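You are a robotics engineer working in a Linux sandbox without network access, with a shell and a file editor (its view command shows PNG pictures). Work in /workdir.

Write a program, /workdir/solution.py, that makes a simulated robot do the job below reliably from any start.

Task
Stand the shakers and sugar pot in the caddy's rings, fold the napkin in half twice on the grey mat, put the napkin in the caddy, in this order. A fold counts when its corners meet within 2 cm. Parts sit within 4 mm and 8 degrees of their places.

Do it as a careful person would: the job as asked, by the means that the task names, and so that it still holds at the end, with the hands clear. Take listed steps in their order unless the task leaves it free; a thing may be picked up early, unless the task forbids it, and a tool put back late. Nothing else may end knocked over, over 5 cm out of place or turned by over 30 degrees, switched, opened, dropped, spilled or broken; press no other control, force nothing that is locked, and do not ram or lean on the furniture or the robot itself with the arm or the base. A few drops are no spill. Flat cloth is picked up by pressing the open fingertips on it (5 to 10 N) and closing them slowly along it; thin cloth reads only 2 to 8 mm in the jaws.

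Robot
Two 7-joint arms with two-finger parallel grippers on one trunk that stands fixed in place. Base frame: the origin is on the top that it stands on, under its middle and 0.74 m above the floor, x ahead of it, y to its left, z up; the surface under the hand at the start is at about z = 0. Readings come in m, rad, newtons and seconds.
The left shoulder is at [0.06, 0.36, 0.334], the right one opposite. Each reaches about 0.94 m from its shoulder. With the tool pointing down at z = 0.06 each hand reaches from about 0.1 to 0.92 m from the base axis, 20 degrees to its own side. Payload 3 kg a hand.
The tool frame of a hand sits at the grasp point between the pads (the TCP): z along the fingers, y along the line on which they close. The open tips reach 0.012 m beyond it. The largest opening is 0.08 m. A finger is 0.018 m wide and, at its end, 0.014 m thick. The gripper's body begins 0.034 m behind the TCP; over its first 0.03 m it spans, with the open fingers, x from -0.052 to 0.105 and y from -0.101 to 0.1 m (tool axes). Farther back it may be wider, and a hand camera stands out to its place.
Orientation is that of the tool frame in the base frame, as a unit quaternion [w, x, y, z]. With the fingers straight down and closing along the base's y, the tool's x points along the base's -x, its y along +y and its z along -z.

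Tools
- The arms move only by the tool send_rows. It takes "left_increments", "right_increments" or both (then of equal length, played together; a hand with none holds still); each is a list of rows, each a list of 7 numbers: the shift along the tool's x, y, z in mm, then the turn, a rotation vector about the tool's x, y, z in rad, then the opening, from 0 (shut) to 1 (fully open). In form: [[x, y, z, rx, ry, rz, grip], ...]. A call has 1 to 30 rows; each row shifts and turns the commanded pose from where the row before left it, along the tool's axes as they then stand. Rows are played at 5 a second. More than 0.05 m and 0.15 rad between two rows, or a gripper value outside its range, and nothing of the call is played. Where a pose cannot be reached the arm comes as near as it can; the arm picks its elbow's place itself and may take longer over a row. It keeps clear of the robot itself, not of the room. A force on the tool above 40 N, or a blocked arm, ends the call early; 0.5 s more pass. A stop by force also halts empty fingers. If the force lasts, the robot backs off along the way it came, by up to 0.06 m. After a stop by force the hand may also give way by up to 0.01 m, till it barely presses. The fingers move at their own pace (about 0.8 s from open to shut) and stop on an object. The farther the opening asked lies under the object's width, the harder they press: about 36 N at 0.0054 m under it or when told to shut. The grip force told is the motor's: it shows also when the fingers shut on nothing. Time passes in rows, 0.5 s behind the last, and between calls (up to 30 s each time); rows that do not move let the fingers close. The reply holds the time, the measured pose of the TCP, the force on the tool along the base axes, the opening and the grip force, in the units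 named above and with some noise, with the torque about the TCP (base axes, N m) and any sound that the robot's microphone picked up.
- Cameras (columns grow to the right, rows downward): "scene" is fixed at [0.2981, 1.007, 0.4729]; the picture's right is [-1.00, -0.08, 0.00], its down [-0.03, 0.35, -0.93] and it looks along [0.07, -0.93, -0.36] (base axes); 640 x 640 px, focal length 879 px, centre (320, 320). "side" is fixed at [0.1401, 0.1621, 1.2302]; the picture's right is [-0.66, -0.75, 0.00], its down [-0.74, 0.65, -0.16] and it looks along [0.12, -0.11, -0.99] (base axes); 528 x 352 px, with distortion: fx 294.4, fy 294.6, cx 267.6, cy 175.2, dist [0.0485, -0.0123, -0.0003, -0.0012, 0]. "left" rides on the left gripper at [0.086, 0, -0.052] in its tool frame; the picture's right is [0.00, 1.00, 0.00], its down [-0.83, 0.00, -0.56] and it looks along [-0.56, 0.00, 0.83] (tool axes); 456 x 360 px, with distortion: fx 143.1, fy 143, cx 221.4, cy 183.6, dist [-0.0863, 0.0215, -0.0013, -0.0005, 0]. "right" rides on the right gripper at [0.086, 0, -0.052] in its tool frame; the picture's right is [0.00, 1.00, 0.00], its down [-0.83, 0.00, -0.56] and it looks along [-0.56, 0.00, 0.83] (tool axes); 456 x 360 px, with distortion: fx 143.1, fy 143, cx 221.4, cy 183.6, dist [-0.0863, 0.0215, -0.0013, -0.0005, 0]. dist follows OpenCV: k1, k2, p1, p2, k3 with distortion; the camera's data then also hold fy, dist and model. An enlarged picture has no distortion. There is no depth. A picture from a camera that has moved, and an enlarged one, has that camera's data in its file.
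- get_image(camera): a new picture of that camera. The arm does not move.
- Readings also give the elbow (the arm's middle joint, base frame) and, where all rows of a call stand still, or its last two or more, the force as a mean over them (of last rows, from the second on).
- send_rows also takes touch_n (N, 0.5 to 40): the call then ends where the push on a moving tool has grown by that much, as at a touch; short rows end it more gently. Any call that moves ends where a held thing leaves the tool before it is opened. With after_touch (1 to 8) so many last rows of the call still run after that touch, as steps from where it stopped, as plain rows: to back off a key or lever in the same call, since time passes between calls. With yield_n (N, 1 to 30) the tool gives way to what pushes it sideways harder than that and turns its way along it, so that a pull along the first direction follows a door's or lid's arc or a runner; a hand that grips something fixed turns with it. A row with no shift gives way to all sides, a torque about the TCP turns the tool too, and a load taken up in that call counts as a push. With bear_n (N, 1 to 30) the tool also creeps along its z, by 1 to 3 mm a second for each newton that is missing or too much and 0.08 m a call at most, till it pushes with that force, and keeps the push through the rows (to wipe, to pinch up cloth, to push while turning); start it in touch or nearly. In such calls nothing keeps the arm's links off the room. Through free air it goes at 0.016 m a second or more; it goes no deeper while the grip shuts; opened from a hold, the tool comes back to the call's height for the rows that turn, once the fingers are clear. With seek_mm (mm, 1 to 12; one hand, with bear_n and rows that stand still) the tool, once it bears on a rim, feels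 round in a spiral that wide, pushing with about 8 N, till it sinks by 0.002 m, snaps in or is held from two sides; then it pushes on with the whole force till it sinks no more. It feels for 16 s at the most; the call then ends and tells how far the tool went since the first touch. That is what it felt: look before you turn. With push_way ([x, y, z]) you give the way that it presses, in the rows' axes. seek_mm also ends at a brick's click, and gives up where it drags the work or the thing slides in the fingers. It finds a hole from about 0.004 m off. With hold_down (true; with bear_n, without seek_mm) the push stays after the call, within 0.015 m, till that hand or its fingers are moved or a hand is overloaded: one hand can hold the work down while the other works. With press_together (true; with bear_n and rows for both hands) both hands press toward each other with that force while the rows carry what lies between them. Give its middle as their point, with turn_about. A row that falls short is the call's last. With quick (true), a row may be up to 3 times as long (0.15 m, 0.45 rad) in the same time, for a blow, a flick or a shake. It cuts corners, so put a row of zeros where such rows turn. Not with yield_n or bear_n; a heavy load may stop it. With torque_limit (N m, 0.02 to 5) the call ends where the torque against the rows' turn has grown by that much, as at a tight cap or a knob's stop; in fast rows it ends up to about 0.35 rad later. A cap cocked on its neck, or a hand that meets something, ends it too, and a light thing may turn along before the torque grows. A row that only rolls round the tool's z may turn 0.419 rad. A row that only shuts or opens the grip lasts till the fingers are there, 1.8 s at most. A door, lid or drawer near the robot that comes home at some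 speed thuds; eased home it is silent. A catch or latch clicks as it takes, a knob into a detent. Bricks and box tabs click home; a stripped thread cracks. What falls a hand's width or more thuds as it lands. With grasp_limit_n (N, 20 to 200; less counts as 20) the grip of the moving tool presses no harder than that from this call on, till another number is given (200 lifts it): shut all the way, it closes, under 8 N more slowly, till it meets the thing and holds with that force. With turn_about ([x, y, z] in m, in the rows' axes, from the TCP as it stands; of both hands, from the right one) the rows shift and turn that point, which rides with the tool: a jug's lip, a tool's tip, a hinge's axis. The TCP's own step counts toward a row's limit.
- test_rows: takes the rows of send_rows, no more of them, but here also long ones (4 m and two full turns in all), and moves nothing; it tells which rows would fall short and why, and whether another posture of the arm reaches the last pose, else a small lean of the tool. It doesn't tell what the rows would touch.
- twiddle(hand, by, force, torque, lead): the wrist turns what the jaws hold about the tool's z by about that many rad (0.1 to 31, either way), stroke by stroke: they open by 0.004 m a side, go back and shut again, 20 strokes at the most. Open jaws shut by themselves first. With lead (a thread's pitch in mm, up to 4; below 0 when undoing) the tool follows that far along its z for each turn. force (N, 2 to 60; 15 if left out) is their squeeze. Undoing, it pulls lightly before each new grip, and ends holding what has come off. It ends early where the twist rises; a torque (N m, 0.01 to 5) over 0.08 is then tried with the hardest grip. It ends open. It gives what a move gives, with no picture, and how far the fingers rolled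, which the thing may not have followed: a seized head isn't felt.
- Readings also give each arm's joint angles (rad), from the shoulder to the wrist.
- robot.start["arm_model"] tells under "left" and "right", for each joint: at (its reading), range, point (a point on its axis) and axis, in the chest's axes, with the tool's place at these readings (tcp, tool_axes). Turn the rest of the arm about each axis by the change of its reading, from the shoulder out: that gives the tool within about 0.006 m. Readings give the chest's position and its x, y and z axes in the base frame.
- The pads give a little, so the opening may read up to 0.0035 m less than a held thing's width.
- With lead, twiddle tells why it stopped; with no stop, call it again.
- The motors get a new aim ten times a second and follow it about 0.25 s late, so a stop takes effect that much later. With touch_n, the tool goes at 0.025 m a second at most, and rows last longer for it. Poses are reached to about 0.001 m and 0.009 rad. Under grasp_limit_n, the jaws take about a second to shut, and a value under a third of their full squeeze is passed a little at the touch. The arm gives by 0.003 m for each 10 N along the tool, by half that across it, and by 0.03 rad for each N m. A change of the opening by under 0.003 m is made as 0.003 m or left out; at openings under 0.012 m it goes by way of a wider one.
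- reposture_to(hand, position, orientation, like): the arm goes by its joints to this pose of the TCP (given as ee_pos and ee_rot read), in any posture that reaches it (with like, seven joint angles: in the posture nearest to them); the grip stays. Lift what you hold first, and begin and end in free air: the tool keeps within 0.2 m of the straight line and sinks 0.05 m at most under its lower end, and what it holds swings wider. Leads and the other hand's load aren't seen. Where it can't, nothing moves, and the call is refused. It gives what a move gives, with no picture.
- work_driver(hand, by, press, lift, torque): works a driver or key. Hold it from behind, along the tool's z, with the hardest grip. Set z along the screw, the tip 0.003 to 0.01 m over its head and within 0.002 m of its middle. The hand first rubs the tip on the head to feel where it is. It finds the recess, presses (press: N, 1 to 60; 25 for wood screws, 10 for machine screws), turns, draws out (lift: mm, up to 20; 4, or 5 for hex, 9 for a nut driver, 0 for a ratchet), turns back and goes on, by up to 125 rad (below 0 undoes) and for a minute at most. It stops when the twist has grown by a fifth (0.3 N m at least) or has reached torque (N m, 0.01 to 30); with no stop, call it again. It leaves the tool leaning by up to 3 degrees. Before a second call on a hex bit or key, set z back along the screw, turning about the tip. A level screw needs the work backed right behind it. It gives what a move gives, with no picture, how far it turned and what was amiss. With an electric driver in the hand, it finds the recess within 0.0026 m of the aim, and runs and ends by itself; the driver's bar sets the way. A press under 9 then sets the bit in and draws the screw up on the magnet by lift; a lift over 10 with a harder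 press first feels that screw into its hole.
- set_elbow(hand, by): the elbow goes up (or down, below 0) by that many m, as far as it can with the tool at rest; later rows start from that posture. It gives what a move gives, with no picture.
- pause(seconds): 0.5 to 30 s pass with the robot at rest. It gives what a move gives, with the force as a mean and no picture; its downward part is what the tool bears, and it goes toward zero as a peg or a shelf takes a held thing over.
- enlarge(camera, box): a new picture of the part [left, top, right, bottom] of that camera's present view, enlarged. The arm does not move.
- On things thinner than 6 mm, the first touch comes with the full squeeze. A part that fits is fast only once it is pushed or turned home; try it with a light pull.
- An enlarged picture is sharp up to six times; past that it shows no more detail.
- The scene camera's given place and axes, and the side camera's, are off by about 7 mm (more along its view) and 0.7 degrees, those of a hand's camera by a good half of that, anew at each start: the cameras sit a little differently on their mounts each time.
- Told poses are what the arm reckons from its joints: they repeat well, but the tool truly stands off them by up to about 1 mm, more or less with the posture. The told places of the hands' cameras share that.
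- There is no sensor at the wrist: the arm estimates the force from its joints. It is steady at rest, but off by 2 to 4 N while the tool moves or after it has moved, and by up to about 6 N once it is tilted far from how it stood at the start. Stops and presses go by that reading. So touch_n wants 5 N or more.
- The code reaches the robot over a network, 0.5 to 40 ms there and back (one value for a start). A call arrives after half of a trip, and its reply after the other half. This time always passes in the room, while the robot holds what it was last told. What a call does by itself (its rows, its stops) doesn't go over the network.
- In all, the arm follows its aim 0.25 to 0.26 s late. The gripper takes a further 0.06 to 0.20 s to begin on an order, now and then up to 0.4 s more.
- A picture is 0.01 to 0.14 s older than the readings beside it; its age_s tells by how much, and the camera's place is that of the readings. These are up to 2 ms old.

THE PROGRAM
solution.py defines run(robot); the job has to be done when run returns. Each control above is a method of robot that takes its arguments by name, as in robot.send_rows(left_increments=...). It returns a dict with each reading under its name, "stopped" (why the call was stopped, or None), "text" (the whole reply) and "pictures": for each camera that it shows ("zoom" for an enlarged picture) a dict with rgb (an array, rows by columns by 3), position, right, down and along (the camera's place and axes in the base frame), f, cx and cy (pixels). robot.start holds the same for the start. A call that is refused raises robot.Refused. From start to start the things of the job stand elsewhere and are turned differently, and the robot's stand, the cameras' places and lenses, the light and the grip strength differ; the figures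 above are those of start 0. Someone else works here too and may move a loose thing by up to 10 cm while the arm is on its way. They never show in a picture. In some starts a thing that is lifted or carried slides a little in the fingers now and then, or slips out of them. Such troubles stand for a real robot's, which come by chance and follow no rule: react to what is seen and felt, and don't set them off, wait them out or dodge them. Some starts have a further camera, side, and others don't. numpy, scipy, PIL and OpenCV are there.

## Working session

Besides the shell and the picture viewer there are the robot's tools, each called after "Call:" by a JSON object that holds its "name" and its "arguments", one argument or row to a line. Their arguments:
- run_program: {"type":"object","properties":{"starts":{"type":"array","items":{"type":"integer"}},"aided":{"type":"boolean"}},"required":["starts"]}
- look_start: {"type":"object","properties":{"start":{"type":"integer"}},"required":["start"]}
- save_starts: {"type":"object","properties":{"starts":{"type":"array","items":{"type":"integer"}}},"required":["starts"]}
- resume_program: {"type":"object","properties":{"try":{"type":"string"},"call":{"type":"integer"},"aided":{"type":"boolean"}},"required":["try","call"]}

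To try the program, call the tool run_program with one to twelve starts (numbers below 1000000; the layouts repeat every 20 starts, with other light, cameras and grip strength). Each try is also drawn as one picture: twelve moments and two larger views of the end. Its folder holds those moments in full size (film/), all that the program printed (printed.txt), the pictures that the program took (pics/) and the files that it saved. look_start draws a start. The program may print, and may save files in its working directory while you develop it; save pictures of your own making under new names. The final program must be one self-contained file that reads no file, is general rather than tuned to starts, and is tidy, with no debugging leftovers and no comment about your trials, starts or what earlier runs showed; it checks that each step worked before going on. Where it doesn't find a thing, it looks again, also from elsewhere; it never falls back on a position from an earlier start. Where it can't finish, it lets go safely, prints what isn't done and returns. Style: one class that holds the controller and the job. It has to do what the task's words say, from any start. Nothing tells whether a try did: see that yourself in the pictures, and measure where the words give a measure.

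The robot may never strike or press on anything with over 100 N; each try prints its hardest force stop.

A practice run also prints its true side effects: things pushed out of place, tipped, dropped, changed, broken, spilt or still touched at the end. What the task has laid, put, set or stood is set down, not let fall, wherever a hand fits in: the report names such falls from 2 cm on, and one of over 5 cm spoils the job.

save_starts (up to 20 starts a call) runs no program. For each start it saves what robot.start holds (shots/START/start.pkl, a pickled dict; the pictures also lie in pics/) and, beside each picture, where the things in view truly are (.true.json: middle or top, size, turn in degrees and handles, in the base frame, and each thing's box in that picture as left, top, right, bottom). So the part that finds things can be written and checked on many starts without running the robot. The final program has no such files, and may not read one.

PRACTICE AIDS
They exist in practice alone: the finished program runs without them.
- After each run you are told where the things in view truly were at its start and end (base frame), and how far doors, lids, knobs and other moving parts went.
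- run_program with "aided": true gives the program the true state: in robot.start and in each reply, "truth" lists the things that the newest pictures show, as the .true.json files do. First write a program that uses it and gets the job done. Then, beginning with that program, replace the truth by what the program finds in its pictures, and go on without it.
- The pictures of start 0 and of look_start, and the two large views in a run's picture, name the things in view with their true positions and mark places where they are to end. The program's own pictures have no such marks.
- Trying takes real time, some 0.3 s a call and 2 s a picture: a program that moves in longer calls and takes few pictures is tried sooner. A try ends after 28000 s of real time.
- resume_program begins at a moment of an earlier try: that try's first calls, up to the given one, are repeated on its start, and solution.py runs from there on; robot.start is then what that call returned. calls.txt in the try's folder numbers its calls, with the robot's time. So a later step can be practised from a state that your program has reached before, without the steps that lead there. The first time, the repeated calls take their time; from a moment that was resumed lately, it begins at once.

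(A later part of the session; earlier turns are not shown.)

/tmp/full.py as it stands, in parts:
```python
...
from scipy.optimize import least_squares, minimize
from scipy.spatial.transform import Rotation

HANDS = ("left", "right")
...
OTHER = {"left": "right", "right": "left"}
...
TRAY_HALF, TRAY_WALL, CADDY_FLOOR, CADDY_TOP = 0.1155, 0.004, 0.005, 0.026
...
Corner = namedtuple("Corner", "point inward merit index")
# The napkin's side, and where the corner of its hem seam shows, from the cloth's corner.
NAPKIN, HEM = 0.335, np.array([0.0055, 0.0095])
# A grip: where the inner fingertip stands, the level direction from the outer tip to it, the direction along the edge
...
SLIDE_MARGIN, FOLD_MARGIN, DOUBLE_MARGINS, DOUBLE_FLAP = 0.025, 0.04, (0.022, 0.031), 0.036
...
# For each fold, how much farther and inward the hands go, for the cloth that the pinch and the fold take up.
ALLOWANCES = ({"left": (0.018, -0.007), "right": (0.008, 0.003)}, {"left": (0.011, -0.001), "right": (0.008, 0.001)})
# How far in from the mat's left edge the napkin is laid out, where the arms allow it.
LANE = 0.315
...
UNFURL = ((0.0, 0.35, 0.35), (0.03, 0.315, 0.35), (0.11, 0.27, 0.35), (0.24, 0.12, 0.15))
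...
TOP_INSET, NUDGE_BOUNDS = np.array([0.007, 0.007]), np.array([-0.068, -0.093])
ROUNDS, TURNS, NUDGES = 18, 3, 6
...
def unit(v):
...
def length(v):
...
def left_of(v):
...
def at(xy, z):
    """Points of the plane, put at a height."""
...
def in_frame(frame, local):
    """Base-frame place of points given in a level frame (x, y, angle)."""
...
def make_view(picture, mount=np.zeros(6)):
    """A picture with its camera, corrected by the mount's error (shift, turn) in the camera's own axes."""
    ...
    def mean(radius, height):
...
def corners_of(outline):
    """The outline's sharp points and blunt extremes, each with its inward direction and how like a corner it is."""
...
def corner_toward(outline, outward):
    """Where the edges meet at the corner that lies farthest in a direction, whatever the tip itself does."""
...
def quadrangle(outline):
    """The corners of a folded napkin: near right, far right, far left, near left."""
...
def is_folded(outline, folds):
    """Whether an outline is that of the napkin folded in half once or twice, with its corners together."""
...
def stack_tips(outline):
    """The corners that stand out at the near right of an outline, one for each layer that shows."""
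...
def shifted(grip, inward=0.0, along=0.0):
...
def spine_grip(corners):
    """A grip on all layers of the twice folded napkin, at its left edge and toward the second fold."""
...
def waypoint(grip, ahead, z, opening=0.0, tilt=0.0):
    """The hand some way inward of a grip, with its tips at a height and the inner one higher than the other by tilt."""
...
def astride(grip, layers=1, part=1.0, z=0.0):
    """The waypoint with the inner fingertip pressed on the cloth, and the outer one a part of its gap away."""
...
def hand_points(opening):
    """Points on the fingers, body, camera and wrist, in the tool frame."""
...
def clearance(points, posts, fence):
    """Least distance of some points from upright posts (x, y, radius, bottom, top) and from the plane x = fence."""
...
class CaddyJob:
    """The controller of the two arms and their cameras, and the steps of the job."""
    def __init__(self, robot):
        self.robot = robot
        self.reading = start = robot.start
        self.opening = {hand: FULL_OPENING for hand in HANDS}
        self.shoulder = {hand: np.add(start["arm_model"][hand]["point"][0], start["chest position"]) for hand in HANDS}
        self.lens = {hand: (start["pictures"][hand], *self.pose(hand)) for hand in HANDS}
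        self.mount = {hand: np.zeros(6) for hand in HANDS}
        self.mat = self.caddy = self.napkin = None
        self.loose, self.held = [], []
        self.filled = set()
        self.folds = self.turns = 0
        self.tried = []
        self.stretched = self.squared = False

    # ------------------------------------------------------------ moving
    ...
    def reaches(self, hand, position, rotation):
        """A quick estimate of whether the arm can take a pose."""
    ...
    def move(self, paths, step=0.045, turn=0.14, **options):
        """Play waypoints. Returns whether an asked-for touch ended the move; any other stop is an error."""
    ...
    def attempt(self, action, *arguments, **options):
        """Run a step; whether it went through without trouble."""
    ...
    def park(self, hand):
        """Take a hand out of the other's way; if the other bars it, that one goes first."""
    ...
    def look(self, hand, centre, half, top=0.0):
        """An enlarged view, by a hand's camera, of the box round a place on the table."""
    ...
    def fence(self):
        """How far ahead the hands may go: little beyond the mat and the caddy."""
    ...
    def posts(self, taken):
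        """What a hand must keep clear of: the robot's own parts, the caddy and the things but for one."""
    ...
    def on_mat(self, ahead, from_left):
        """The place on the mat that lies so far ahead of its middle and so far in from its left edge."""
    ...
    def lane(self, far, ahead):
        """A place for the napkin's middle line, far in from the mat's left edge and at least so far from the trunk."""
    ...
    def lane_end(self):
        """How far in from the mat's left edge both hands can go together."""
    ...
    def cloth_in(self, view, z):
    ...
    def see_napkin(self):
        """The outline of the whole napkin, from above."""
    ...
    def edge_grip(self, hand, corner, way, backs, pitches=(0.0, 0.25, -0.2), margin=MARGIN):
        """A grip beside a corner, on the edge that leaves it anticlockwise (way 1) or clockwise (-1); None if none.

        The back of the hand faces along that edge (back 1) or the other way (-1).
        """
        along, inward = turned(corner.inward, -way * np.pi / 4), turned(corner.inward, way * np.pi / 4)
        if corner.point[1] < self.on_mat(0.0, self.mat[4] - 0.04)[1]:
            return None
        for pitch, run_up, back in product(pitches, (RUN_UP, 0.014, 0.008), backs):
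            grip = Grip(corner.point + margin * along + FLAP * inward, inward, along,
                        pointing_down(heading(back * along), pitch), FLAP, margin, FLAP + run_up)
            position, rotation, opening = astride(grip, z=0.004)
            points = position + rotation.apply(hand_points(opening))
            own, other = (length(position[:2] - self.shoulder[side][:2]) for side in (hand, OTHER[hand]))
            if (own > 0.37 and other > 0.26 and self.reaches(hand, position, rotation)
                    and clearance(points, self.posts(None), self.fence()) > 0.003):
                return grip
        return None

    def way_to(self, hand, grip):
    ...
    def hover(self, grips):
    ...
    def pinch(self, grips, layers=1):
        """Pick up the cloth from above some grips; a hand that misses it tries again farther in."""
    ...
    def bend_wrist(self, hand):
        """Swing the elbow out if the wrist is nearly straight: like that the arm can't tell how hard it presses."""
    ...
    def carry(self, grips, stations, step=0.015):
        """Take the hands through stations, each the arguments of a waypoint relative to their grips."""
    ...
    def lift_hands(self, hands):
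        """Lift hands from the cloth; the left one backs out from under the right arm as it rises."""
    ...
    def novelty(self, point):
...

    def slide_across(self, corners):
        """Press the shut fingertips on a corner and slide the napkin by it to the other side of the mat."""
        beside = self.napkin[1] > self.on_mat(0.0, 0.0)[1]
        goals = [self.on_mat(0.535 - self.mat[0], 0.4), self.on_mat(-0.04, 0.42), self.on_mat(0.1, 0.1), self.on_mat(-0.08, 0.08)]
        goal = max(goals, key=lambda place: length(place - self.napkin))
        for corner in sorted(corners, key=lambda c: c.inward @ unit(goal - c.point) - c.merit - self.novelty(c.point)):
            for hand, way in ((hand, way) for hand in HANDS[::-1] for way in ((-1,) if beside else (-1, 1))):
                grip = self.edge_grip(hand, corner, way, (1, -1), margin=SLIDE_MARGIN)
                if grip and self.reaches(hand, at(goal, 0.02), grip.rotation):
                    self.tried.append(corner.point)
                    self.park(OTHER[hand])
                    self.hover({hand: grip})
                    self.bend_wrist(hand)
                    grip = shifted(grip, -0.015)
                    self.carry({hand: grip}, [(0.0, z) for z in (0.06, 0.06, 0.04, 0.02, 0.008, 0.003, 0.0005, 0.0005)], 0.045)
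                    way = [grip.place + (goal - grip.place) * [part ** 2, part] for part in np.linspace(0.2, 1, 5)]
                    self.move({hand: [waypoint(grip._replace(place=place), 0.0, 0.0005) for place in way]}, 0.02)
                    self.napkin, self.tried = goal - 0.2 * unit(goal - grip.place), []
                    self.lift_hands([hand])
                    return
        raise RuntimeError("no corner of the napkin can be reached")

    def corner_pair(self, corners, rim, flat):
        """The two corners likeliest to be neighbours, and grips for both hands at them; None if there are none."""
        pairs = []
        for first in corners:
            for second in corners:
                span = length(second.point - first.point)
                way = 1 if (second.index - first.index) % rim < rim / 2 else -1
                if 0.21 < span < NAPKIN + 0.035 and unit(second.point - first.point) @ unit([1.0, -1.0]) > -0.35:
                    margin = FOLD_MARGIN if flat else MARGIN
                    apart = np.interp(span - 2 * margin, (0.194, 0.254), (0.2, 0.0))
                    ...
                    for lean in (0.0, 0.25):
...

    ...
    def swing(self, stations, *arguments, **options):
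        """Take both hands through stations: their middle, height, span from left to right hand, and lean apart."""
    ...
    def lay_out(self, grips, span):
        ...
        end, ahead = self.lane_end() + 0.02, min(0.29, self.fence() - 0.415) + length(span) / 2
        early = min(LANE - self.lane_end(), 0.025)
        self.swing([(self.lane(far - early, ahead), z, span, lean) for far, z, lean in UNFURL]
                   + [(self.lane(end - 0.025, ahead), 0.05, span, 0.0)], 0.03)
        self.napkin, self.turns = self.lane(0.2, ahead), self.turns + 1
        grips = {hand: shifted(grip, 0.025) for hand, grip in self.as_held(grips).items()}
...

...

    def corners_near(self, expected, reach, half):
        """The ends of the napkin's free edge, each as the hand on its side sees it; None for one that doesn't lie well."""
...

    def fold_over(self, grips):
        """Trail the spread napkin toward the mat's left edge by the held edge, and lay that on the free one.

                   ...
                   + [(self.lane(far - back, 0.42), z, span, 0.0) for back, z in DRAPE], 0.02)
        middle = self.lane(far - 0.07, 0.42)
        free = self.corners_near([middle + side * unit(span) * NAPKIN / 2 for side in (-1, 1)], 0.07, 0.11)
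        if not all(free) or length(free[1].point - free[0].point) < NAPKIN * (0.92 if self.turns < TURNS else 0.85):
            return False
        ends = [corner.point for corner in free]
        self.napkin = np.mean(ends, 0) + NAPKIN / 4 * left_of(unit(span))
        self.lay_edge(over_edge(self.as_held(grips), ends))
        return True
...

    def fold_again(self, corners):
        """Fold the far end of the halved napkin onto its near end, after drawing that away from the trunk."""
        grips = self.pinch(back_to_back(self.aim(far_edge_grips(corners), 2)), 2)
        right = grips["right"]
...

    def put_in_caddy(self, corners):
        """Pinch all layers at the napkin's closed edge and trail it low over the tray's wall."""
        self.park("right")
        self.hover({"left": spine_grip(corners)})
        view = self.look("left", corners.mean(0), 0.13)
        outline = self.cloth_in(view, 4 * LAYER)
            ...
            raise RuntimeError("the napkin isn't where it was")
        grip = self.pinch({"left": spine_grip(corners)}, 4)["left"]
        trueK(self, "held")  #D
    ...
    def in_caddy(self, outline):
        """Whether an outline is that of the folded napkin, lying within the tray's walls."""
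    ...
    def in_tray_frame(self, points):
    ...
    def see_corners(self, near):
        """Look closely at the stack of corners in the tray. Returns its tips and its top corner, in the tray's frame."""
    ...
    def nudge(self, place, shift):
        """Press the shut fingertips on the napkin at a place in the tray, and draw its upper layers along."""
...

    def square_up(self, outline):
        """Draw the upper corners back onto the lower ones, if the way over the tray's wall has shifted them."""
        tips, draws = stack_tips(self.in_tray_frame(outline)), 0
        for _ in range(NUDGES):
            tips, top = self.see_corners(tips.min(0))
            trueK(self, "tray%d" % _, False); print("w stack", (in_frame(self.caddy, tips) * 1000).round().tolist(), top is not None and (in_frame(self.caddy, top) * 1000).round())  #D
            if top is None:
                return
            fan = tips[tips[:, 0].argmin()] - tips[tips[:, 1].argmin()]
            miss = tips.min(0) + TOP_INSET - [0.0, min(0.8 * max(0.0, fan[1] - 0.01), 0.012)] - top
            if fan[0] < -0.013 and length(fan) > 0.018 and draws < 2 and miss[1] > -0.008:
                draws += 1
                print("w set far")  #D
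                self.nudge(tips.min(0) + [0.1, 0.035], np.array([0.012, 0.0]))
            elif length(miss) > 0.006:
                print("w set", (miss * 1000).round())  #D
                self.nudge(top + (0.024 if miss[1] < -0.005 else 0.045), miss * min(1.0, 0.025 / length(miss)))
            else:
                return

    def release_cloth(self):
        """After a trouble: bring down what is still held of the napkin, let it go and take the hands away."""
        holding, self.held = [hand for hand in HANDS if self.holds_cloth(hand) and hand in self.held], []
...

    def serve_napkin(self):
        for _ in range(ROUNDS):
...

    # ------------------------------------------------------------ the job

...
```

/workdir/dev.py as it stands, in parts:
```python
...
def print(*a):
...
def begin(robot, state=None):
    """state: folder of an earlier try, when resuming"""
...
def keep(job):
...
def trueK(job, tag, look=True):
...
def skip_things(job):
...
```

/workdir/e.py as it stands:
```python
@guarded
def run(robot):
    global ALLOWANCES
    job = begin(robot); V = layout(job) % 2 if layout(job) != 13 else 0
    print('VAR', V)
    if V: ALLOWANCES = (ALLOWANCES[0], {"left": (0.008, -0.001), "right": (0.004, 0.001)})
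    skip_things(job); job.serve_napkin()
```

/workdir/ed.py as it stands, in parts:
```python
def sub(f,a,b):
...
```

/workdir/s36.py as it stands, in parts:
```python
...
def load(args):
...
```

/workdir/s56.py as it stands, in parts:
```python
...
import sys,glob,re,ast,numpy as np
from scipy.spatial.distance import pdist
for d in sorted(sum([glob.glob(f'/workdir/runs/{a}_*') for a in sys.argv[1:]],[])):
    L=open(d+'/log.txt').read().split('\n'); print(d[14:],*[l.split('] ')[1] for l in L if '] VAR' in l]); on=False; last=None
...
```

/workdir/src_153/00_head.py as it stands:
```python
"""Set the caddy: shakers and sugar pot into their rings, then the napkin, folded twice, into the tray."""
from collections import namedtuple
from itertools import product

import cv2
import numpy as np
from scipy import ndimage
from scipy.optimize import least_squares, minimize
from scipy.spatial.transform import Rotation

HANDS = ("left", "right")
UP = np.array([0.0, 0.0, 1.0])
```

```bash
cd /workdir && python3 - <<'EOF'
from ed import sub
sub('80_napkin.py', '''        early = min(LANE - self.lane_end(), 0.025)
        self.swing([(self.lane(far - early, ahead), z, span, lean) for far, z, lean in UNFURL]
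                   + [(self.lane(end - 0.025, ahead), 0.05, span, 0.0)], 0.03)
''', '''        stations = (*UNFURL, (end - 0.025, 0.05, 0.0))
        self.swing([(self.lane(far, ahead), z, span, lean) for far, z, lean in stations], 0.03)
''')
sub('80_napkin.py', '''            position, rotation, opening = astride(grip, z=0.004)
            points = position + rotation.apply(hand_points(opening))
            own, other = (length(position[:2] - self.shoulder[side][:2]) for side in (hand, OTHER[hand]))
            if (own > 0.37 and other > 0.26 and self.reaches(hand, position, rotation)
                    and clearance(points, self.posts(None), self.fence()) > 0.003):
                return grip
        return None
''', '''            if self.has_room(hand, grip):
                return grip
        return None

    def has_room(self, hand, grip):
        """Whether a hand can take a grip without meeting the caddy, the things or the robot."""
        position, rotation, opening = astride(grip, z=0.004)
        own, other = (length(position[:2] - self.shoulder[side][:2]) for side in (hand, OTHER[hand]))
        return (own > 0.37 and other > 0.26 and self.reaches(hand, position, rotation)
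                and clearance(position + rotation.apply(hand_points(opening)), self.posts(None), self.fence()) > 0.003)
''')
old=open('src/80_napkin.py').read()
a=old.index('    def slide_across'); b=old.index('    def corner_pair')
sub('80_napkin.py', old[a:b], '''    def slide_plan(self, corners):
        """A hand, its grip at a corner and a place far from the napkin to which it can slide that corner."""
        ways = (-1,) if self.napkin[1] > self.on_mat(0.0, 0.0)[1] else (-1, 1)
        goals = [self.on_mat(*place) for place in ((0.535 - self.mat[0], 0.4), (-0.04, 0.42), (0.1, 0.1), (-0.08, 0.08))]
        for goal in sorted(goals, key=lambda place: -length(place - self.napkin)):
            leading = sorted(corners, key=lambda c: c.inward @ unit(goal - c.point) - c.merit - self.novelty(c.point))
            for corner, hand, way in product(leading, HANDS[::-1], ways):
                grip = self.edge_grip(hand, corner, way, (1, -1), margin=SLIDE_MARGIN)
                if grip and self.reaches(hand, at(goal, 0.02), grip.rotation):
                    self.tried.append(corner.point)
                    return hand, grip, goal
        raise RuntimeError("no corner of the napkin can be reached")

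    def slide_across(self, corners):
        """Press the shut fingertips on a corner and slide the napkin by it to the other side of the mat."""
        hand, grip, goal = self.slide_plan(corners)
        self.park(OTHER[hand])
        self.hover({hand: grip})
        self.bend_wrist(hand)
        grip = shifted(grip, -0.015)
        self.carry({hand: grip}, [(0.0, z) for z in (0.06, 0.06, 0.04, 0.02, 0.008, 0.003, 0.0005, 0.0005)], 0.045)
        way = [grip.place + (goal - grip.place) * [part ** 2, part] for part in np.linspace(0.2, 1, 5)]
        self.move({hand: [waypoint(grip._replace(place=place), 0.0, 0.0005) for place in way]}, 0.02)
        self.napkin, self.tried = goal - 0.2 * unit(goal - grip.place), []
        self.lift_hands([hand])

''')
old=open('src/80_napkin.py').read()
a=old.index('    def corners_near'); b=old.index('    def fold_over')
sub('80_napkin.py', old[a:b], '''    def free_corner(self, hand, expected, outward):
        """An end of the napkin's free edge, as the hand on that side sees it; None if it doesn't lie well."""
        outline = self.cloth_in(self.look(hand, expected, 0.11), 0.007)
        if outline is None:
            return None
        corners = [corner for corner in corners_of(outline) if corner.merit > 0.2
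                   and length(corner.point - expected) < 0.07 and corner.inward @ outward < -1.0]
        print("w free", hand, (expected * 1000).round(), [((c.point * 1000).round(), round(c.merit, 2)) for c in corners], corner_toward(outline, outward))  #D
        if corners:
            return max(corners, key=lambda corner: corner.merit).point
        point = corner_toward(outline, outward)
        return point if length(point - expected) < 0.07 and np.linalg.norm(outline - point, axis=1).min() < 0.018 else None

''')
sub('80_napkin.py', '''        middle = self.lane(far - 0.07, 0.42)
        free = self.corners_near([middle + side * unit(span) * NAPKIN / 2 for side in (-1, 1)], 0.07, 0.11)
        if not all(free) or length(free[1].point - free[0].point) < NAPKIN * (0.92 if self.turns < TURNS else 0.85):
            return False
        ends = [corner.point for corner in free]
        self.napkin = np.mean(ends, 0) + NAPKIN / 4 * left_of(unit(span))
''', '''        middle, along = self.lane(far - 0.07, 0.42), unit(span)
        ends = [self.free_corner(hand, middle + side * NAPKIN / 2 * along, side * along - left_of(along))
                for hand, side in zip(HANDS, (-1, 1))]
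        trueK(self, "mid", False)  #D
        least = NAPKIN * (0.92 if self.turns < TURNS else 0.85)
        if any(end is None for end in ends) or length(ends[1] - ends[0]) < least:
            return False
        self.napkin = np.mean(ends, 0) + NAPKIN / 4 * left_of(along)
''')
sub('80_napkin.py', '''    def fold_again(self, corners):
        """Fold the far end of the halved napkin onto its near end, after drawing that away from the trunk."""
''', '''    def fold_again(self, outline):
        """Fold the far end of the halved napkin onto its near end, after drawing that away from the trunk."""
        corners = quadrangle(outline)
''')
sub('80_napkin.py', '''    def put_in_caddy(self, corners):
        """Pinch all layers at the napkin's closed edge and trail it low over the tray's wall."""
        self.park("right")
        self.hover({"left": spine_grip(corners)})
''', '''    def put_in_caddy(self, outline):
        """Pinch all layers at the napkin's closed edge and trail it low over the tray's wall."""
        corners = quadrangle(outline)
        grip = spine_grip(corners)
        if not self.has_room("left", grip):
            self.folds = 0
            raise RuntimeError("there is no room to take the folded napkin")
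        self.park("right")
        self.hover({"left": grip})
''')
sub('80_napkin.py', '''self.pinch({"left": spine_grip(corners)}, 4)''', '''self.pinch({"left": grip}, 4)''')
old=open('src/80_napkin.py').read()
a=old.index('    def square_up'); b=old.index('    def release_cloth')
sub('80_napkin.py', old[a:b], '''    def square_up(self, outline):
        """Draw the upper corners back onto the lower ones, if the way over the tray's wall has shifted them."""
        tips, draws = stack_tips(self.in_tray_frame(outline)), 0
        for left in range(NUDGES, -1, -1):
            tips, top = self.see_corners(tips.min(0))
            trueK(self, "tray%d" % (NUDGES - left), False); print("w stack", (in_frame(self.caddy, tips) * 1000).round().tolist(), top is not None and (in_frame(self.caddy, top) * 1000).round())  #D
            self.spread = pdist(np.vstack([tips, tips[0] if top is None else top])).max()
            if top is None or not left:
                return
            fan = tips[tips[:, 0].argmin()] - tips[tips[:, 1].argmin()]
            miss = tips.min(0) + TOP_INSET - [0.0, min(0.8 * max(0.0, fan[1] - 0.01), 0.012)] - top
            if fan[0] < -0.013 and length(fan) > MEETING and draws < 2 and left > 1 and miss[1] > -0.008:
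                draws += 1
                print("w set far")  #D
                self.nudge(tips.min(0) + [0.1, 0.035], np.array([0.012, 0.0]))
            elif length(miss) > 0.006:
                print("w set", (miss * 1000).round())  #D
                self.nudge(top + (0.024 if miss[1] < -0.005 else 0.045), miss * min(1.0, 0.025 / length(miss)))
            else:
                return

''')
old=open('src/80_napkin.py').read()
a=old.index('    def serve_napkin'); b=old.index('    # ------------------------------------------------------------ the job')
sub('80_napkin.py', old[a:b], '''    def fold_and_carry(self):
        """Look at the napkin and take the next step with it, until it lies in the tray. Returns its outline there."""
        for _ in range(ROUNDS):
            try:
                outline = self.see_napkin()
                if self.folds == 2 and np.abs(self.in_tray_frame(outline.mean(0))).max() < TRAY_HALF:
                    return outline
                while self.folds and not is_folded(outline, self.folds):
                    self.folds -= 1
                keep(self)  #D
                (self.fold_once, self.fold_again, self.put_in_caddy)[self.folds](outline)
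            except (RuntimeError, self.robot.Refused) as trouble:
                print(f"Trouble: {trouble}")
                self.release_cloth()
        raise RuntimeError("the napkin isn't folded and in the caddy")

    def serve_napkin(self):
        outline = self.fold_and_carry()
        if self.in_caddy(outline):
            if not self.attempt(self.square_up, outline):
                self.release_cloth()
            outline = self.see_napkin()
        if not self.in_caddy(outline):
            raise RuntimeError("the napkin doesn't lie folded within the caddy's walls")
        if self.spread > MEETING:
            raise RuntimeError(f"the napkin is in the caddy, but its corners seem {self.spread * 100:.1f} cm apart")

''')
sub('60_ctrl.py', '''        self.stretched = self.squared = False
''', '''        self.stretched = False
        self.spread = 0.0
''')
sub('00_head.py', '''from scipy.spatial.transform''', '''from scipy.spatial.distance import pdist
from scipy.spatial.transform''')
sub('05_const.py', '''# The napkin's side, and where the corner of its hem seam shows, from the cloth's corner.
NAPKIN, HEM = 0.335, np.array([0.0055, 0.0095])''', '''# The napkin's side, how near its corners must meet, and where the corner of its hem seam shows, from the cloth's.
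NAPKIN, MEETING, HEM = 0.335, 0.02, np.array([0.0055, 0.0095])''')
sub('05_const.py', '''{"left": (0.011, -0.001), "right": (0.008, 0.001)}''', '''{"left": (0.009, -0.001), "right": (0.005, 0.001)}''')
open('e.py','w').write('''@guarded
def run(robot):
    job = begin(robot); print('VAR', 0)
    skip_things(job); job.serve_napkin()
''')
EOF
sh mk.sh; python3 lint.py | head; cat src/10_geom.py | sed -n 1,70p; python3 - <<'EOF'
import sys,pickle,re,glob; 
import subprocess; subprocess.run('cat /workdir/src/[0-8]*.py | grep -v "#D$" > /tmp/full.py',shell=True); sys.path.insert(0,'/tmp')
import full; from full import *
class U(pickle.Unpickler):
    def find_class(s,m,n):
        try: return super().find_class(m,n)
        except Exception: return getattr(full,n)
for d in sorted(glob.glob('/workdir/runs/15[234]_*')):
    L=open(d+'/log.txt').read().split('\n'); i=[k for k,l in enumerate(L) if 'K seen2' in l]
    if not i: continue
    st=U(open(d+'/state.pkl','rb')).load(); j=CaddyJob.__new__(CaddyJob); j.__dict__.update(st)
    n=int(re.match(r'\[(\d+)',L[i[0]]).group(1)); p=pickle.load(open(d+'/p%03d.pkl'%n,'rb')); v=make_view(p,p['mount'])
    o=j.cloth_in(v,0.008); g=spine_grip(quadrangle(o)); pos,rot,op=astride(g,z=0.004)
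    print(d[14:],j.has_room('left',g),is_folded(o,2),round(clearance(pos+rot.apply(hand_points(op)),j.posts(None),j.fence()),3),end=' | ')
st=U(open('/workdir/runs/154_start305/state.pkl','rb')).load(); j=CaddyJob.__new__(CaddyJob); j.__dict__.update(st)
for n in (64,110,139):
    p=pickle.load(open('/workdir/runs/154_start305/p%03d.pkl'%n,'rb')); v=make_view(p,p['mount']); j.look=lambda *a:v
    o=j.cloth_in(v,0.007); q=corner_toward(o,np.array([1.,-1.]))
    print(j.free_corner('right',np.array([0.588,-0.26]),np.array([1.,-1.])),q,np.linalg.norm(o-q,axis=1).min())
EOF
```

```text
undefined set()
unused {'do', '__init__', 'snap', 'time', 'resumed', 'between', '__getattr__', 'layout', 'variant', 'both'}
no such attribute set()


# ---------------------------------------------------------------- geometry

def unit(v):
    v = np.asarray(v, float)
    return v / (np.linalg.norm(v, axis=-1, keepdims=True) + 1e-12)


def length(v):
    return float(np.linalg.norm(v))


def heading(v):
    return float(np.arctan2(v[1], v[0]))


def direction(angle):
    return np.stack([np.cos(angle), np.sin(angle)], -1)


def left_of(v):
    return np.array([-v[1], v[0]])


def wrap(angle):
    return (angle + np.pi) % (2 * np.pi) - np.pi


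def at(xy, z):
    """Points of the plane, put at a height."""
    xy = np.asarray(xy, float)[..., :2]
    return np.concatenate([xy, np.broadcast_to(z, xy.shape[:-1])[..., None]], -1)


def pointing_down(yaw=0.0, pitch=0.0):
    """Tool orientation; its back faces yaw (the camera the other way) and the wrist leans back by pitch."""
    return Rotation.from_euler("ZY", [yaw, pitch]) * Rotation.from_matrix(np.diag([-1.0, 1.0, -1.0]))


def leaning(rot, angle, toward):
    """The same tool orientation with the wrist leant toward a level direction."""
    return Rotation.from_rotvec(angle * at(left_of(unit(toward)), 0.0)) * rot


def in_frame(frame, local):
    """Base-frame place of points given in a level frame (x, y, angle)."""
    along = direction(frame[2])
    local = np.asarray(local, float)
    return frame[:2] + local[..., :1] * along + local[..., 1:] * left_of(along)


def turned(v, angle):
    return in_frame(np.array([0.0, 0.0, angle]), v)


def rectangle(box):
    """Corners, anticlockwise, of (x, y, angle, length, width)."""
    along = direction(box[2])
    signs = np.array([[-1, -1], [1, -1], [1, 1], [-1, 1]]) / 2
    return np.array(box[:2]) + signs[:, :1] * box[3] * along + signs[:, 1:] * box[4] * left_of(along)


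def bounding_box(points):
    """Smallest (x, y, angle, length, width) round some points, with the angle nearest to the base's x."""
    centre, size, angle = cv2.minAreaRect(np.float32(points) * 1000)
    quarters = round(angle / 90)
    size = size[::-1] if quarters % 2 else size
    return np.array([centre[0] / 1000, centre[1] / 1000, np.radians(angle - 90 * quarters),
                     size[0] / 1000, size[1] / 1000])
152_start150 True True 0.042 | 152_start151 True True 0.032 | 152_start152 True True 0.038 | 152_start154 True True 0.033 | 152_start155 True True 0.043 | 152_start156 True True 0.034 | 152_start157 True True 0.034 | 152_start158 True True 0.034 | 152_start159 True True 0.044 | 152_start160 True True 0.034 | 152_start161 True True 0.052 | 153_start162 True True 0.056 | 153_start163 True True 0.032 | 153_start164 True True 0.047 | 153_start165 True True 0.063 | 153_start166 True True 0.041 | 153_start167 True True 0.038 | 153_start168 True True 0.053 | 153_start169 True True 0.028 | 153_start171 True True 0.036 | 153_start173 True True 0.022 | 153_start193 True True 0.022 | 154_start300 True True 0.037 | 154_start301 True True 0.041 | 154_start302 True True 0.052 | 154_start303 True True 0.04 | 154_start304 True True 0.04 | 154_start305 True False 0.046 | 154_start306 True True 0.041 | 154_start307 True True 0.037 | 154_start308 True True 0.036 | 154_start309 False False -0.002 | 154_start311 True True 0.033 | [ 0.56830536 -0.27987321] [ 0.56830536 -0.27987321] 0.008027702577481146
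[ 0.57286631 -0.27973111] [ 0.57286631 -0.27973111] 0.007702643298734101
[ 0.59550652 -0.28176495] [ 0.59272516 -0.28272027] 0.0013481451511443783
```

Call:
{"name": "run_program", "arguments": {
  "starts": [310,312,314,315,316,317,318,319,325,329,353,373],
  "aided": true
}}

```text
start 310: the program ran to its end; ended at 273 s after 133 calls; force stops 1, the hardest at 40 N; side effects: none; picture: runs/155_start310/film.png
truly, at the start (base frame, m): shaker middle [0.123, 0.161, 0.037], turned 78.0 degrees; shaker middle [0.362, 0.247, 0.037], turned 99.0 degrees; sugar pot middle [0.377, 0.341, 0.037], turned 104.0 degrees; napkin middle [0.276, 0.108, 0.014], its own corners [[0.219, 0.187, 0.001], [0.19, 0.031, 0.001], [0.351, 0.022, 0.001], [0.353, 0.205, 0.001]], 30% lying open; grey mat top [0.4, -0.285, 0.0], turned 90.0 degrees; caddy top [0.575, 0.125, 0.005], turned 90.0 degrees; caddy middle [0.544, 0.125, 0.013], turned 90.0 degrees
truly, at the end (base frame, m): shaker middle [0.123, 0.161, 0.037], turned 78.0 degrees; shaker middle [0.362, 0.247, 0.037], turned 99.0 degrees; sugar pot middle [0.377, 0.341, 0.037], turned 104.0 degrees; napkin middle [0.578, 0.134, 0.011], its own corners [[0.514, 0.039, 0.009], [0.514, 0.049, 0.007], [0.499, 0.044, 0.01], [0.507, 0.047, 0.011]], 26% lying open; grey mat top [0.4, -0.285, 0.0], turned 90.0 degrees; caddy top [0.575, 0.125, 0.005], turned 90.0 degrees; caddy middle [0.544, 0.125, 0.013], turned 90.0 degrees

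start 312: the program ran to its end; ended at 298 s after 140 calls; force stops 0; side effects: none; picture: runs/155_start312/film.png
truly, at the start (base frame, m): shaker middle [0.131, 0.253, 0.037], turned 100.0 degrees; shaker middle [0.294, 0.264, 0.037], turned 99.0 degrees; sugar pot middle [0.385, 0.342, 0.037], turned 108.0 degrees; napkin middle [0.276, 0.108, 0.014], its own corners [[0.219, 0.187, 0.001], [0.19, 0.031, 0.001], [0.351, 0.022, 0.001], [0.353, 0.205, 0.001]], 30% lying open; grey mat top [0.4, -0.285, 0.0], turned 90.0 degrees; caddy top [0.575, 0.125, 0.005], turned 90.0 degrees; caddy middle [0.544, 0.125, 0.013], turned 90.0 degrees
truly, at the end (base frame, m): shaker middle [0.131, 0.253, 0.037], turned 100.0 degrees; shaker middle [0.294, 0.264, 0.037], turned 99.0 degrees; sugar pot middle [0.385, 0.342, 0.037], turned 108.0 degrees; napkin middle [0.575, 0.126, 0.011], its own corners [[0.508, 0.03, 0.011], [0.506, 0.041, 0.007], [0.497, 0.042, 0.013], [0.507, 0.038, 0.018]], 26% lying open; grey mat top [0.4, -0.285, 0.0], turned 90.0 degrees; caddy top [0.575, 0.125, 0.005], turned 90.0 degrees; caddy middle [0.544, 0.125, 0.013], turned 90.0 degrees

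start 314: the program ran to its end; ended at 280 s after 133 calls; force stops 0; side effects: none; picture: runs/155_start314/film.png
truly, at the start (base frame, m): shaker middle [0.303, 0.297, 0.037], turned 129.0 degrees; shaker middle [0.454, 0.289, 0.037], turned 73.0 degrees; sugar pot middle [0.379, 0.351, 0.037], turned 103.0 degrees; napkin middle [0.276, 0.108, 0.014], its own corners [[0.219, 0.187, 0.001], [0.19, 0.031, 0.001], [0.351, 0.022, 0.001], [0.353, 0.205, 0.001]], 30% lying open; grey mat top [0.4, -0.285, 0.0], turned 90.0 degrees; caddy top [0.575, 0.125, 0.005], turned 90.0 degrees; caddy middle [0.544, 0.125, 0.013], turned 90.0 degrees
truly, at the end (base frame, m): shaker middle [0.303, 0.297, 0.037], turned 129.0 degrees; shaker middle [0.454, 0.289, 0.037], turned 73.0 degrees; sugar pot middle [0.379, 0.351, 0.037], turned 103.0 degrees; napkin middle [0.571, 0.136, 0.01], its own corners [[0.5, 0.041, 0.009], [0.499, 0.057, 0.007], [0.489, 0.05, 0.01], [0.5, 0.05, 0.018]], 26% lying open; grey mat top [0.4, -0.285, 0.0], turned 90.0 degrees; caddy top [0.575, 0.125, 0.005], turned 90.0 degrees; caddy middle [0.544, 0.125, 0.013], turned 90.0 degrees

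start 315: the program ran to its end; ended at 276 s after 132 calls; force stops 0; side effects: none; picture: runs/155_start315/film.png
truly, at the start (base frame, m): shaker middle [0.272, 0.299, 0.037], turned 95.0 degrees; shaker middle [0.355, 0.269, 0.037], turned 105.0 degrees; sugar pot middle [0.363, 0.353, 0.037], turned 104.0 degrees; napkin middle [0.276, 0.108, 0.014], its own corners [[0.219, 0.187, 0.001], [0.19, 0.031, 0.001], [0.351, 0.022, 0.001], [0.353, 0.205, 0.001]], 30% lying open; grey mat top [0.4, -0.285, 0.0], turned 90.0 degrees; caddy top [0.575, 0.125, 0.005], turned 90.0 degrees; caddy middle [0.544, 0.125, 0.013], turned 90.0 degrees
truly, at the end (base frame, m): shaker middle [0.272, 0.299, 0.037], turned 95.0 degrees; shaker middle [0.355, 0.269, 0.037], turned 105.0 degrees; sugar pot middle [0.363, 0.353, 0.037], turned 104.0 degrees; napkin middle [0.572, 0.142, 0.011], its own corners [[0.497, 0.051, 0.009], [0.496, 0.062, 0.007], [0.492, 0.058, 0.01], [0.499, 0.059, 0.014]], 25% lying open; grey mat top [0.4, -0.285, 0.0], turned 90.0 degrees; caddy top [0.575, 0.125, 0.005], turned 90.0 degrees; caddy middle [0.544, 0.125, 0.013], turned 90.0 degrees

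start 316: the program ran to its end; ended at 272 s after 132 calls; force stops 0; side effects: none; picture: runs/155_start316/film.png
truly, at the start (base frame, m): shaker middle [0.283, 0.231, 0.037], turned 97.0 degrees; shaker middle [0.336, 0.282, 0.037], turned 86.0 degrees; sugar pot middle [0.381, 0.357, 0.037], turned 58.0 degrees; napkin middle [0.276, 0.108, 0.014], its own corners [[0.219, 0.187, 0.001], [0.19, 0.031, 0.001], [0.351, 0.022, 0.001], [0.353, 0.205, 0.001]], 30% lying open; grey mat top [0.4, -0.285, 0.0], turned 90.0 degrees; caddy top [0.575, 0.125, 0.005], turned 90.0 degrees; caddy middle [0.544, 0.125, 0.013], turned 90.0 degrees
truly, at the end (base frame, m): shaker middle [0.283, 0.231, 0.037], turned 97.0 degrees; shaker middle [0.336, 0.282, 0.037], turned 86.0 degrees; sugar pot middle [0.381, 0.357, 0.037], turned 58.0 degrees; napkin middle [0.57, 0.14, 0.011], its own corners [[0.494, 0.051, 0.011], [0.496, 0.061, 0.008], [0.488, 0.059, 0.012], [0.495, 0.06, 0.013]], 25% lying open; grey mat top [0.4, -0.285, 0.0], turned 90.0 degrees; caddy top [0.575, 0.125, 0.005], turned 90.0 degrees; caddy middle [0.544, 0.125, 0.013], turned 90.0 degrees

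start 317: the program ran to its end; ended at 274 s after 133 calls; force stops 0; side effects: none; picture: runs/155_start317/film.png
truly, at the start (base frame, m): shaker middle [0.285, 0.312, 0.037], turned 127.0 degrees; shaker middle [0.307, 0.252, 0.037], turned 102.0 degrees; sugar pot middle [0.408, 0.34, 0.037], turned 72.0 degrees; napkin middle [0.276, 0.108, 0.014], its own corners [[0.219, 0.187, 0.001], [0.19, 0.031, 0.001], [0.351, 0.022, 0.001], [0.353, 0.205, 0.001]], 30% lying open; grey mat top [0.4, -0.285, 0.0], turned 90.0 degrees; caddy top [0.575, 0.125, 0.005], turned 90.0 degrees; caddy middle [0.544, 0.125, 0.013], turned 90.0 degrees
truly, at the end (base frame, m): shaker middle [0.285, 0.312, 0.037], turned 127.0 degrees; shaker middle [0.307, 0.252, 0.037], turned 102.0 degrees; sugar pot middle [0.408, 0.34, 0.037], turned 72.0 degrees; napkin middle [0.576, 0.141, 0.011], its own corners [[0.516, 0.046, 0.006], [0.519, 0.06, 0.007], [0.497, 0.046, 0.007], [0.506, 0.052, 0.013]], 26% lying open; grey mat top [0.4, -0.285, 0.0], turned 90.0 degrees; caddy top [0.575, 0.125, 0.005], turned 90.0 degrees; caddy middle [0.544, 0.125, 0.013], turned 90.0 degrees

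start 318: the program ran to its end; ended at 286 s after 137 calls; force stops 0; side effects: none; picture: runs/155_start318/film.png
truly, at the start (base frame, m): shaker middle [0.084, 0.174, 0.037], turned 84.0 degrees; shaker middle [0.333, 0.239, 0.037], turned 96.0 degrees; sugar pot middle [0.33, 0.323, 0.037], turned 101.0 degrees; napkin middle [0.276, 0.108, 0.014], its own corners [[0.219, 0.187, 0.001], [0.19, 0.031, 0.001], [0.351, 0.022, 0.001], [0.353, 0.205, 0.001]], 30% lying open; grey mat top [0.4, -0.285, 0.0], turned 90.0 degrees; caddy top [0.575, 0.125, 0.005], turned 90.0 degrees; caddy middle [0.544, 0.125, 0.013], turned 90.0 degrees
truly, at the end (base frame, m): shaker middle [0.084, 0.174, 0.037], turned 84.0 degrees; shaker middle [0.333, 0.239, 0.037], turned 96.0 degrees; sugar pot middle [0.33, 0.323, 0.037], turned 101.0 degrees; napkin middle [0.571, 0.134, 0.01], its own corners [[0.499, 0.038, 0.014], [0.501, 0.055, 0.007], [0.492, 0.049, 0.012], [0.501, 0.047, 0.016]], 26% lying open; grey mat top [0.4, -0.285, 0.0], turned 90.0 degrees; caddy top [0.575, 0.125, 0.005], turned 90.0 degrees; caddy middle [0.544, 0.125, 0.013], turned 90.0 degrees

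start 319: the program ran to its end; ended at 327 s after 148 calls; force stops 0; side effects: none; picture: runs/155_start319/film.png
truly, at the start (base frame, m): shaker middle [0.257, 0.33, 0.037], turned 62.0 degrees; shaker middle [0.253, 0.26, 0.037], turned 97.0 degrees; sugar pot middle [0.366, 0.325, 0.037], turned 73.0 degrees; napkin middle [0.276, 0.108, 0.014], its own corners [[0.219, 0.187, 0.001], [0.19, 0.031, 0.001], [0.351, 0.022, 0.001], [0.353, 0.205, 0.001]], 30% lying open; grey mat top [0.4, -0.285, 0.0], turned 90.0 degrees; caddy top [0.575, 0.125, 0.005], turned 90.0 degrees; caddy middle [0.544, 0.125, 0.013], turned 90.0 degrees
truly, at the end (base frame, m): shaker middle [0.257, 0.33, 0.037], turned 62.0 degrees; shaker middle [0.253, 0.26, 0.037], turned 97.0 degrees; sugar pot middle [0.366, 0.325, 0.037], turned 73.0 degrees; napkin middle [0.566, 0.13, 0.01], its own corners [[0.496, 0.037, 0.011], [0.491, 0.051, 0.006], [0.478, 0.051, 0.012], [0.489, 0.044, 0.018]], 27% lying open; grey mat top [0.4, -0.285, 0.0], turned 90.0 degrees; caddy top [0.575, 0.125, 0.005], turned 90.0 degrees; caddy middle [0.544, 0.125, 0.013], turned 90.0 degrees
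EXC RuntimeError: the napkin is in the caddy, but its corners seem 2.3 cm apart

start 325: the program ran to its end; ended at 273 s after 133 calls; force stops 0; side effects: none; picture: runs/155_start325/film.png
truly, at the start (base frame, m): shaker middle [0.239, 0.242, 0.037], turned 112.0 degrees; shaker middle [0.349, 0.246, 0.037], turned 105.0 degrees; sugar pot middle [0.331, 0.344, 0.037], turned 70.0 degrees; napkin middle [0.276, 0.108, 0.014], its own corners [[0.219, 0.187, 0.001], [0.19, 0.031, 0.001], [0.351, 0.022, 0.001], [0.353, 0.205, 0.001]], 30% lying open; grey mat top [0.4, -0.285, 0.0], turned 90.0 degrees; caddy top [0.575, 0.125, 0.005], turned 90.0 degrees; caddy middle [0.544, 0.125, 0.013], turned 90.0 degrees
truly, at the end (base frame, m): shaker middle [0.239, 0.242, 0.037], turned 112.0 degrees; shaker middle [0.349, 0.246, 0.037], turned 105.0 degrees; sugar pot middle [0.331, 0.344, 0.037], turned 70.0 degrees; napkin middle [0.583, 0.13, 0.012], its own corners [[0.518, 0.027, 0.009], [0.519, 0.044, 0.007], [0.516, 0.034, 0.011], [0.529, 0.035, 0.011]], 24% lying open; grey mat top [0.4, -0.285, 0.0], turned 90.0 degrees; caddy top [0.575, 0.125, 0.005], turned 90.0 degrees; caddy middle [0.544, 0.125, 0.013], turned 90.0 degrees

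start 329: the program ran to its end; ended at 255 s after 125 calls; force stops 0; side effects: none; picture: runs/155_start329/film.png
truly, at the start (base frame, m): shaker middle [0.17, 0.244, 0.037], turned 77.0 degrees; shaker middle [0.234, 0.257, 0.037], turned 87.0 degrees; sugar pot middle [0.266, 0.326, 0.037], turned 115.0 degrees; napkin middle [0.276, 0.108, 0.014], its own corners [[0.219, 0.187, 0.001], [0.19, 0.031, 0.001], [0.351, 0.022, 0.001], [0.353, 0.205, 0.001]], 30% lying open; grey mat top [0.4, -0.285, 0.0], turned 90.0 degrees; caddy top [0.575, 0.125, 0.005], turned 90.0 degrees; caddy middle [0.544, 0.125, 0.013], turned 90.0 degrees
truly, at the end (base frame, m): shaker middle [0.17, 0.244, 0.037], turned 77.0 degrees; shaker middle [0.234, 0.257, 0.037], turned 87.0 degrees; sugar pot middle [0.266, 0.326, 0.037], turned 115.0 degrees; napkin middle [0.573, 0.133, 0.01], its own corners [[0.507, 0.034, 0.014], [0.507, 0.048, 0.007], [0.496, 0.045, 0.012], [0.509, 0.043, 0.01]], 26% lying open; grey mat top [0.4, -0.285, 0.0], turned 90.0 degrees; caddy top [0.575, 0.125, 0.005], turned 90.0 degrees; caddy middle [0.544, 0.125, 0.013], turned 90.0 degrees

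start 353: the program ran to its end; ended at 301 s after 141 calls; force stops 0; side effects: none; picture: runs/155_start353/film.png
truly, at the start (base frame, m): shaker middle [0.132, 0.218, 0.037], turned 95.0 degrees; shaker middle [0.311, 0.205, 0.037], turned 75.0 degrees; sugar pot middle [0.24, 0.234, 0.037], turned 127.0 degrees; napkin middle [0.226, 0.058, 0.014], its own corners [[0.169, 0.137, 0.001], [0.14, -0.019, 0.001], [0.301, -0.028, 0.001], [0.303, 0.155, 0.001]], 30% lying open; grey mat top [0.35, -0.335, 0.0], turned 90.0 degrees; caddy top [0.525, 0.075, 0.005], turned 90.0 degrees; caddy middle [0.494, 0.075, 0.013], turned 90.0 degrees
truly, at the end (base frame, m): shaker middle [0.132, 0.218, 0.037], turned 95.0 degrees; shaker middle [0.311, 0.205, 0.037], turned 75.0 degrees; sugar pot middle [0.24, 0.234, 0.037], turned 127.0 degrees; napkin middle [0.518, 0.069, 0.011], its own corners [[0.459, -0.036, 0.012], [0.458, -0.016, 0.007], [0.445, -0.016, 0.006], [0.455, -0.029, 0.014]], 25% lying open; grey mat top [0.35, -0.335, 0.0], turned 90.0 degrees; caddy top [0.525, 0.075, 0.005], turned 90.0 degrees; caddy middle [0.494, 0.075, 0.013], turned 90.0 degrees
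EXC RuntimeError: the napkin is in the caddy, but its corners seem 2.1 cm apart

start 373: the program ran to its end; ended at 279 s after 134 calls; force stops 0; side effects: none; picture: runs/155_start373/film.png
truly, at the start (base frame, m): shaker middle [0.132, 0.218, 0.037], turned 95.0 degrees; shaker middle [0.311, 0.205, 0.037], turned 75.0 degrees; sugar pot middle [0.24, 0.234, 0.037], turned 127.0 degrees; napkin middle [0.226, 0.058, 0.014], its own corners [[0.169, 0.137, 0.001], [0.14, -0.019, 0.001], [0.301, -0.028, 0.001], [0.303, 0.155, 0.001]], 30% lying open; grey mat top [0.35, -0.335, 0.0], turned 90.0 degrees; caddy top [0.525, 0.075, 0.005], turned 90.0 degrees; caddy middle [0.494, 0.075, 0.013], turned 90.0 degrees
truly, at the end (base frame, m): shaker middle [0.132, 0.218, 0.037], turned 95.0 degrees; shaker middle [0.311, 0.205, 0.037], turned 75.0 degrees; sugar pot middle [0.24, 0.234, 0.037], turned 127.0 degrees; napkin middle [0.522, 0.079, 0.011], its own corners [[0.449, -0.016, 0.006], [0.449, 0.006, 0.007], [0.441, -0.007, 0.006], [0.448, -0.007, 0.01]], 25% lying open; grey mat top [0.35, -0.335, 0.0], turned 90.0 degrees; caddy top [0.525, 0.075, 0.005], turned 90.0 degrees; caddy middle [0.494, 0.075, 0.013], turned 90.0 degrees
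```

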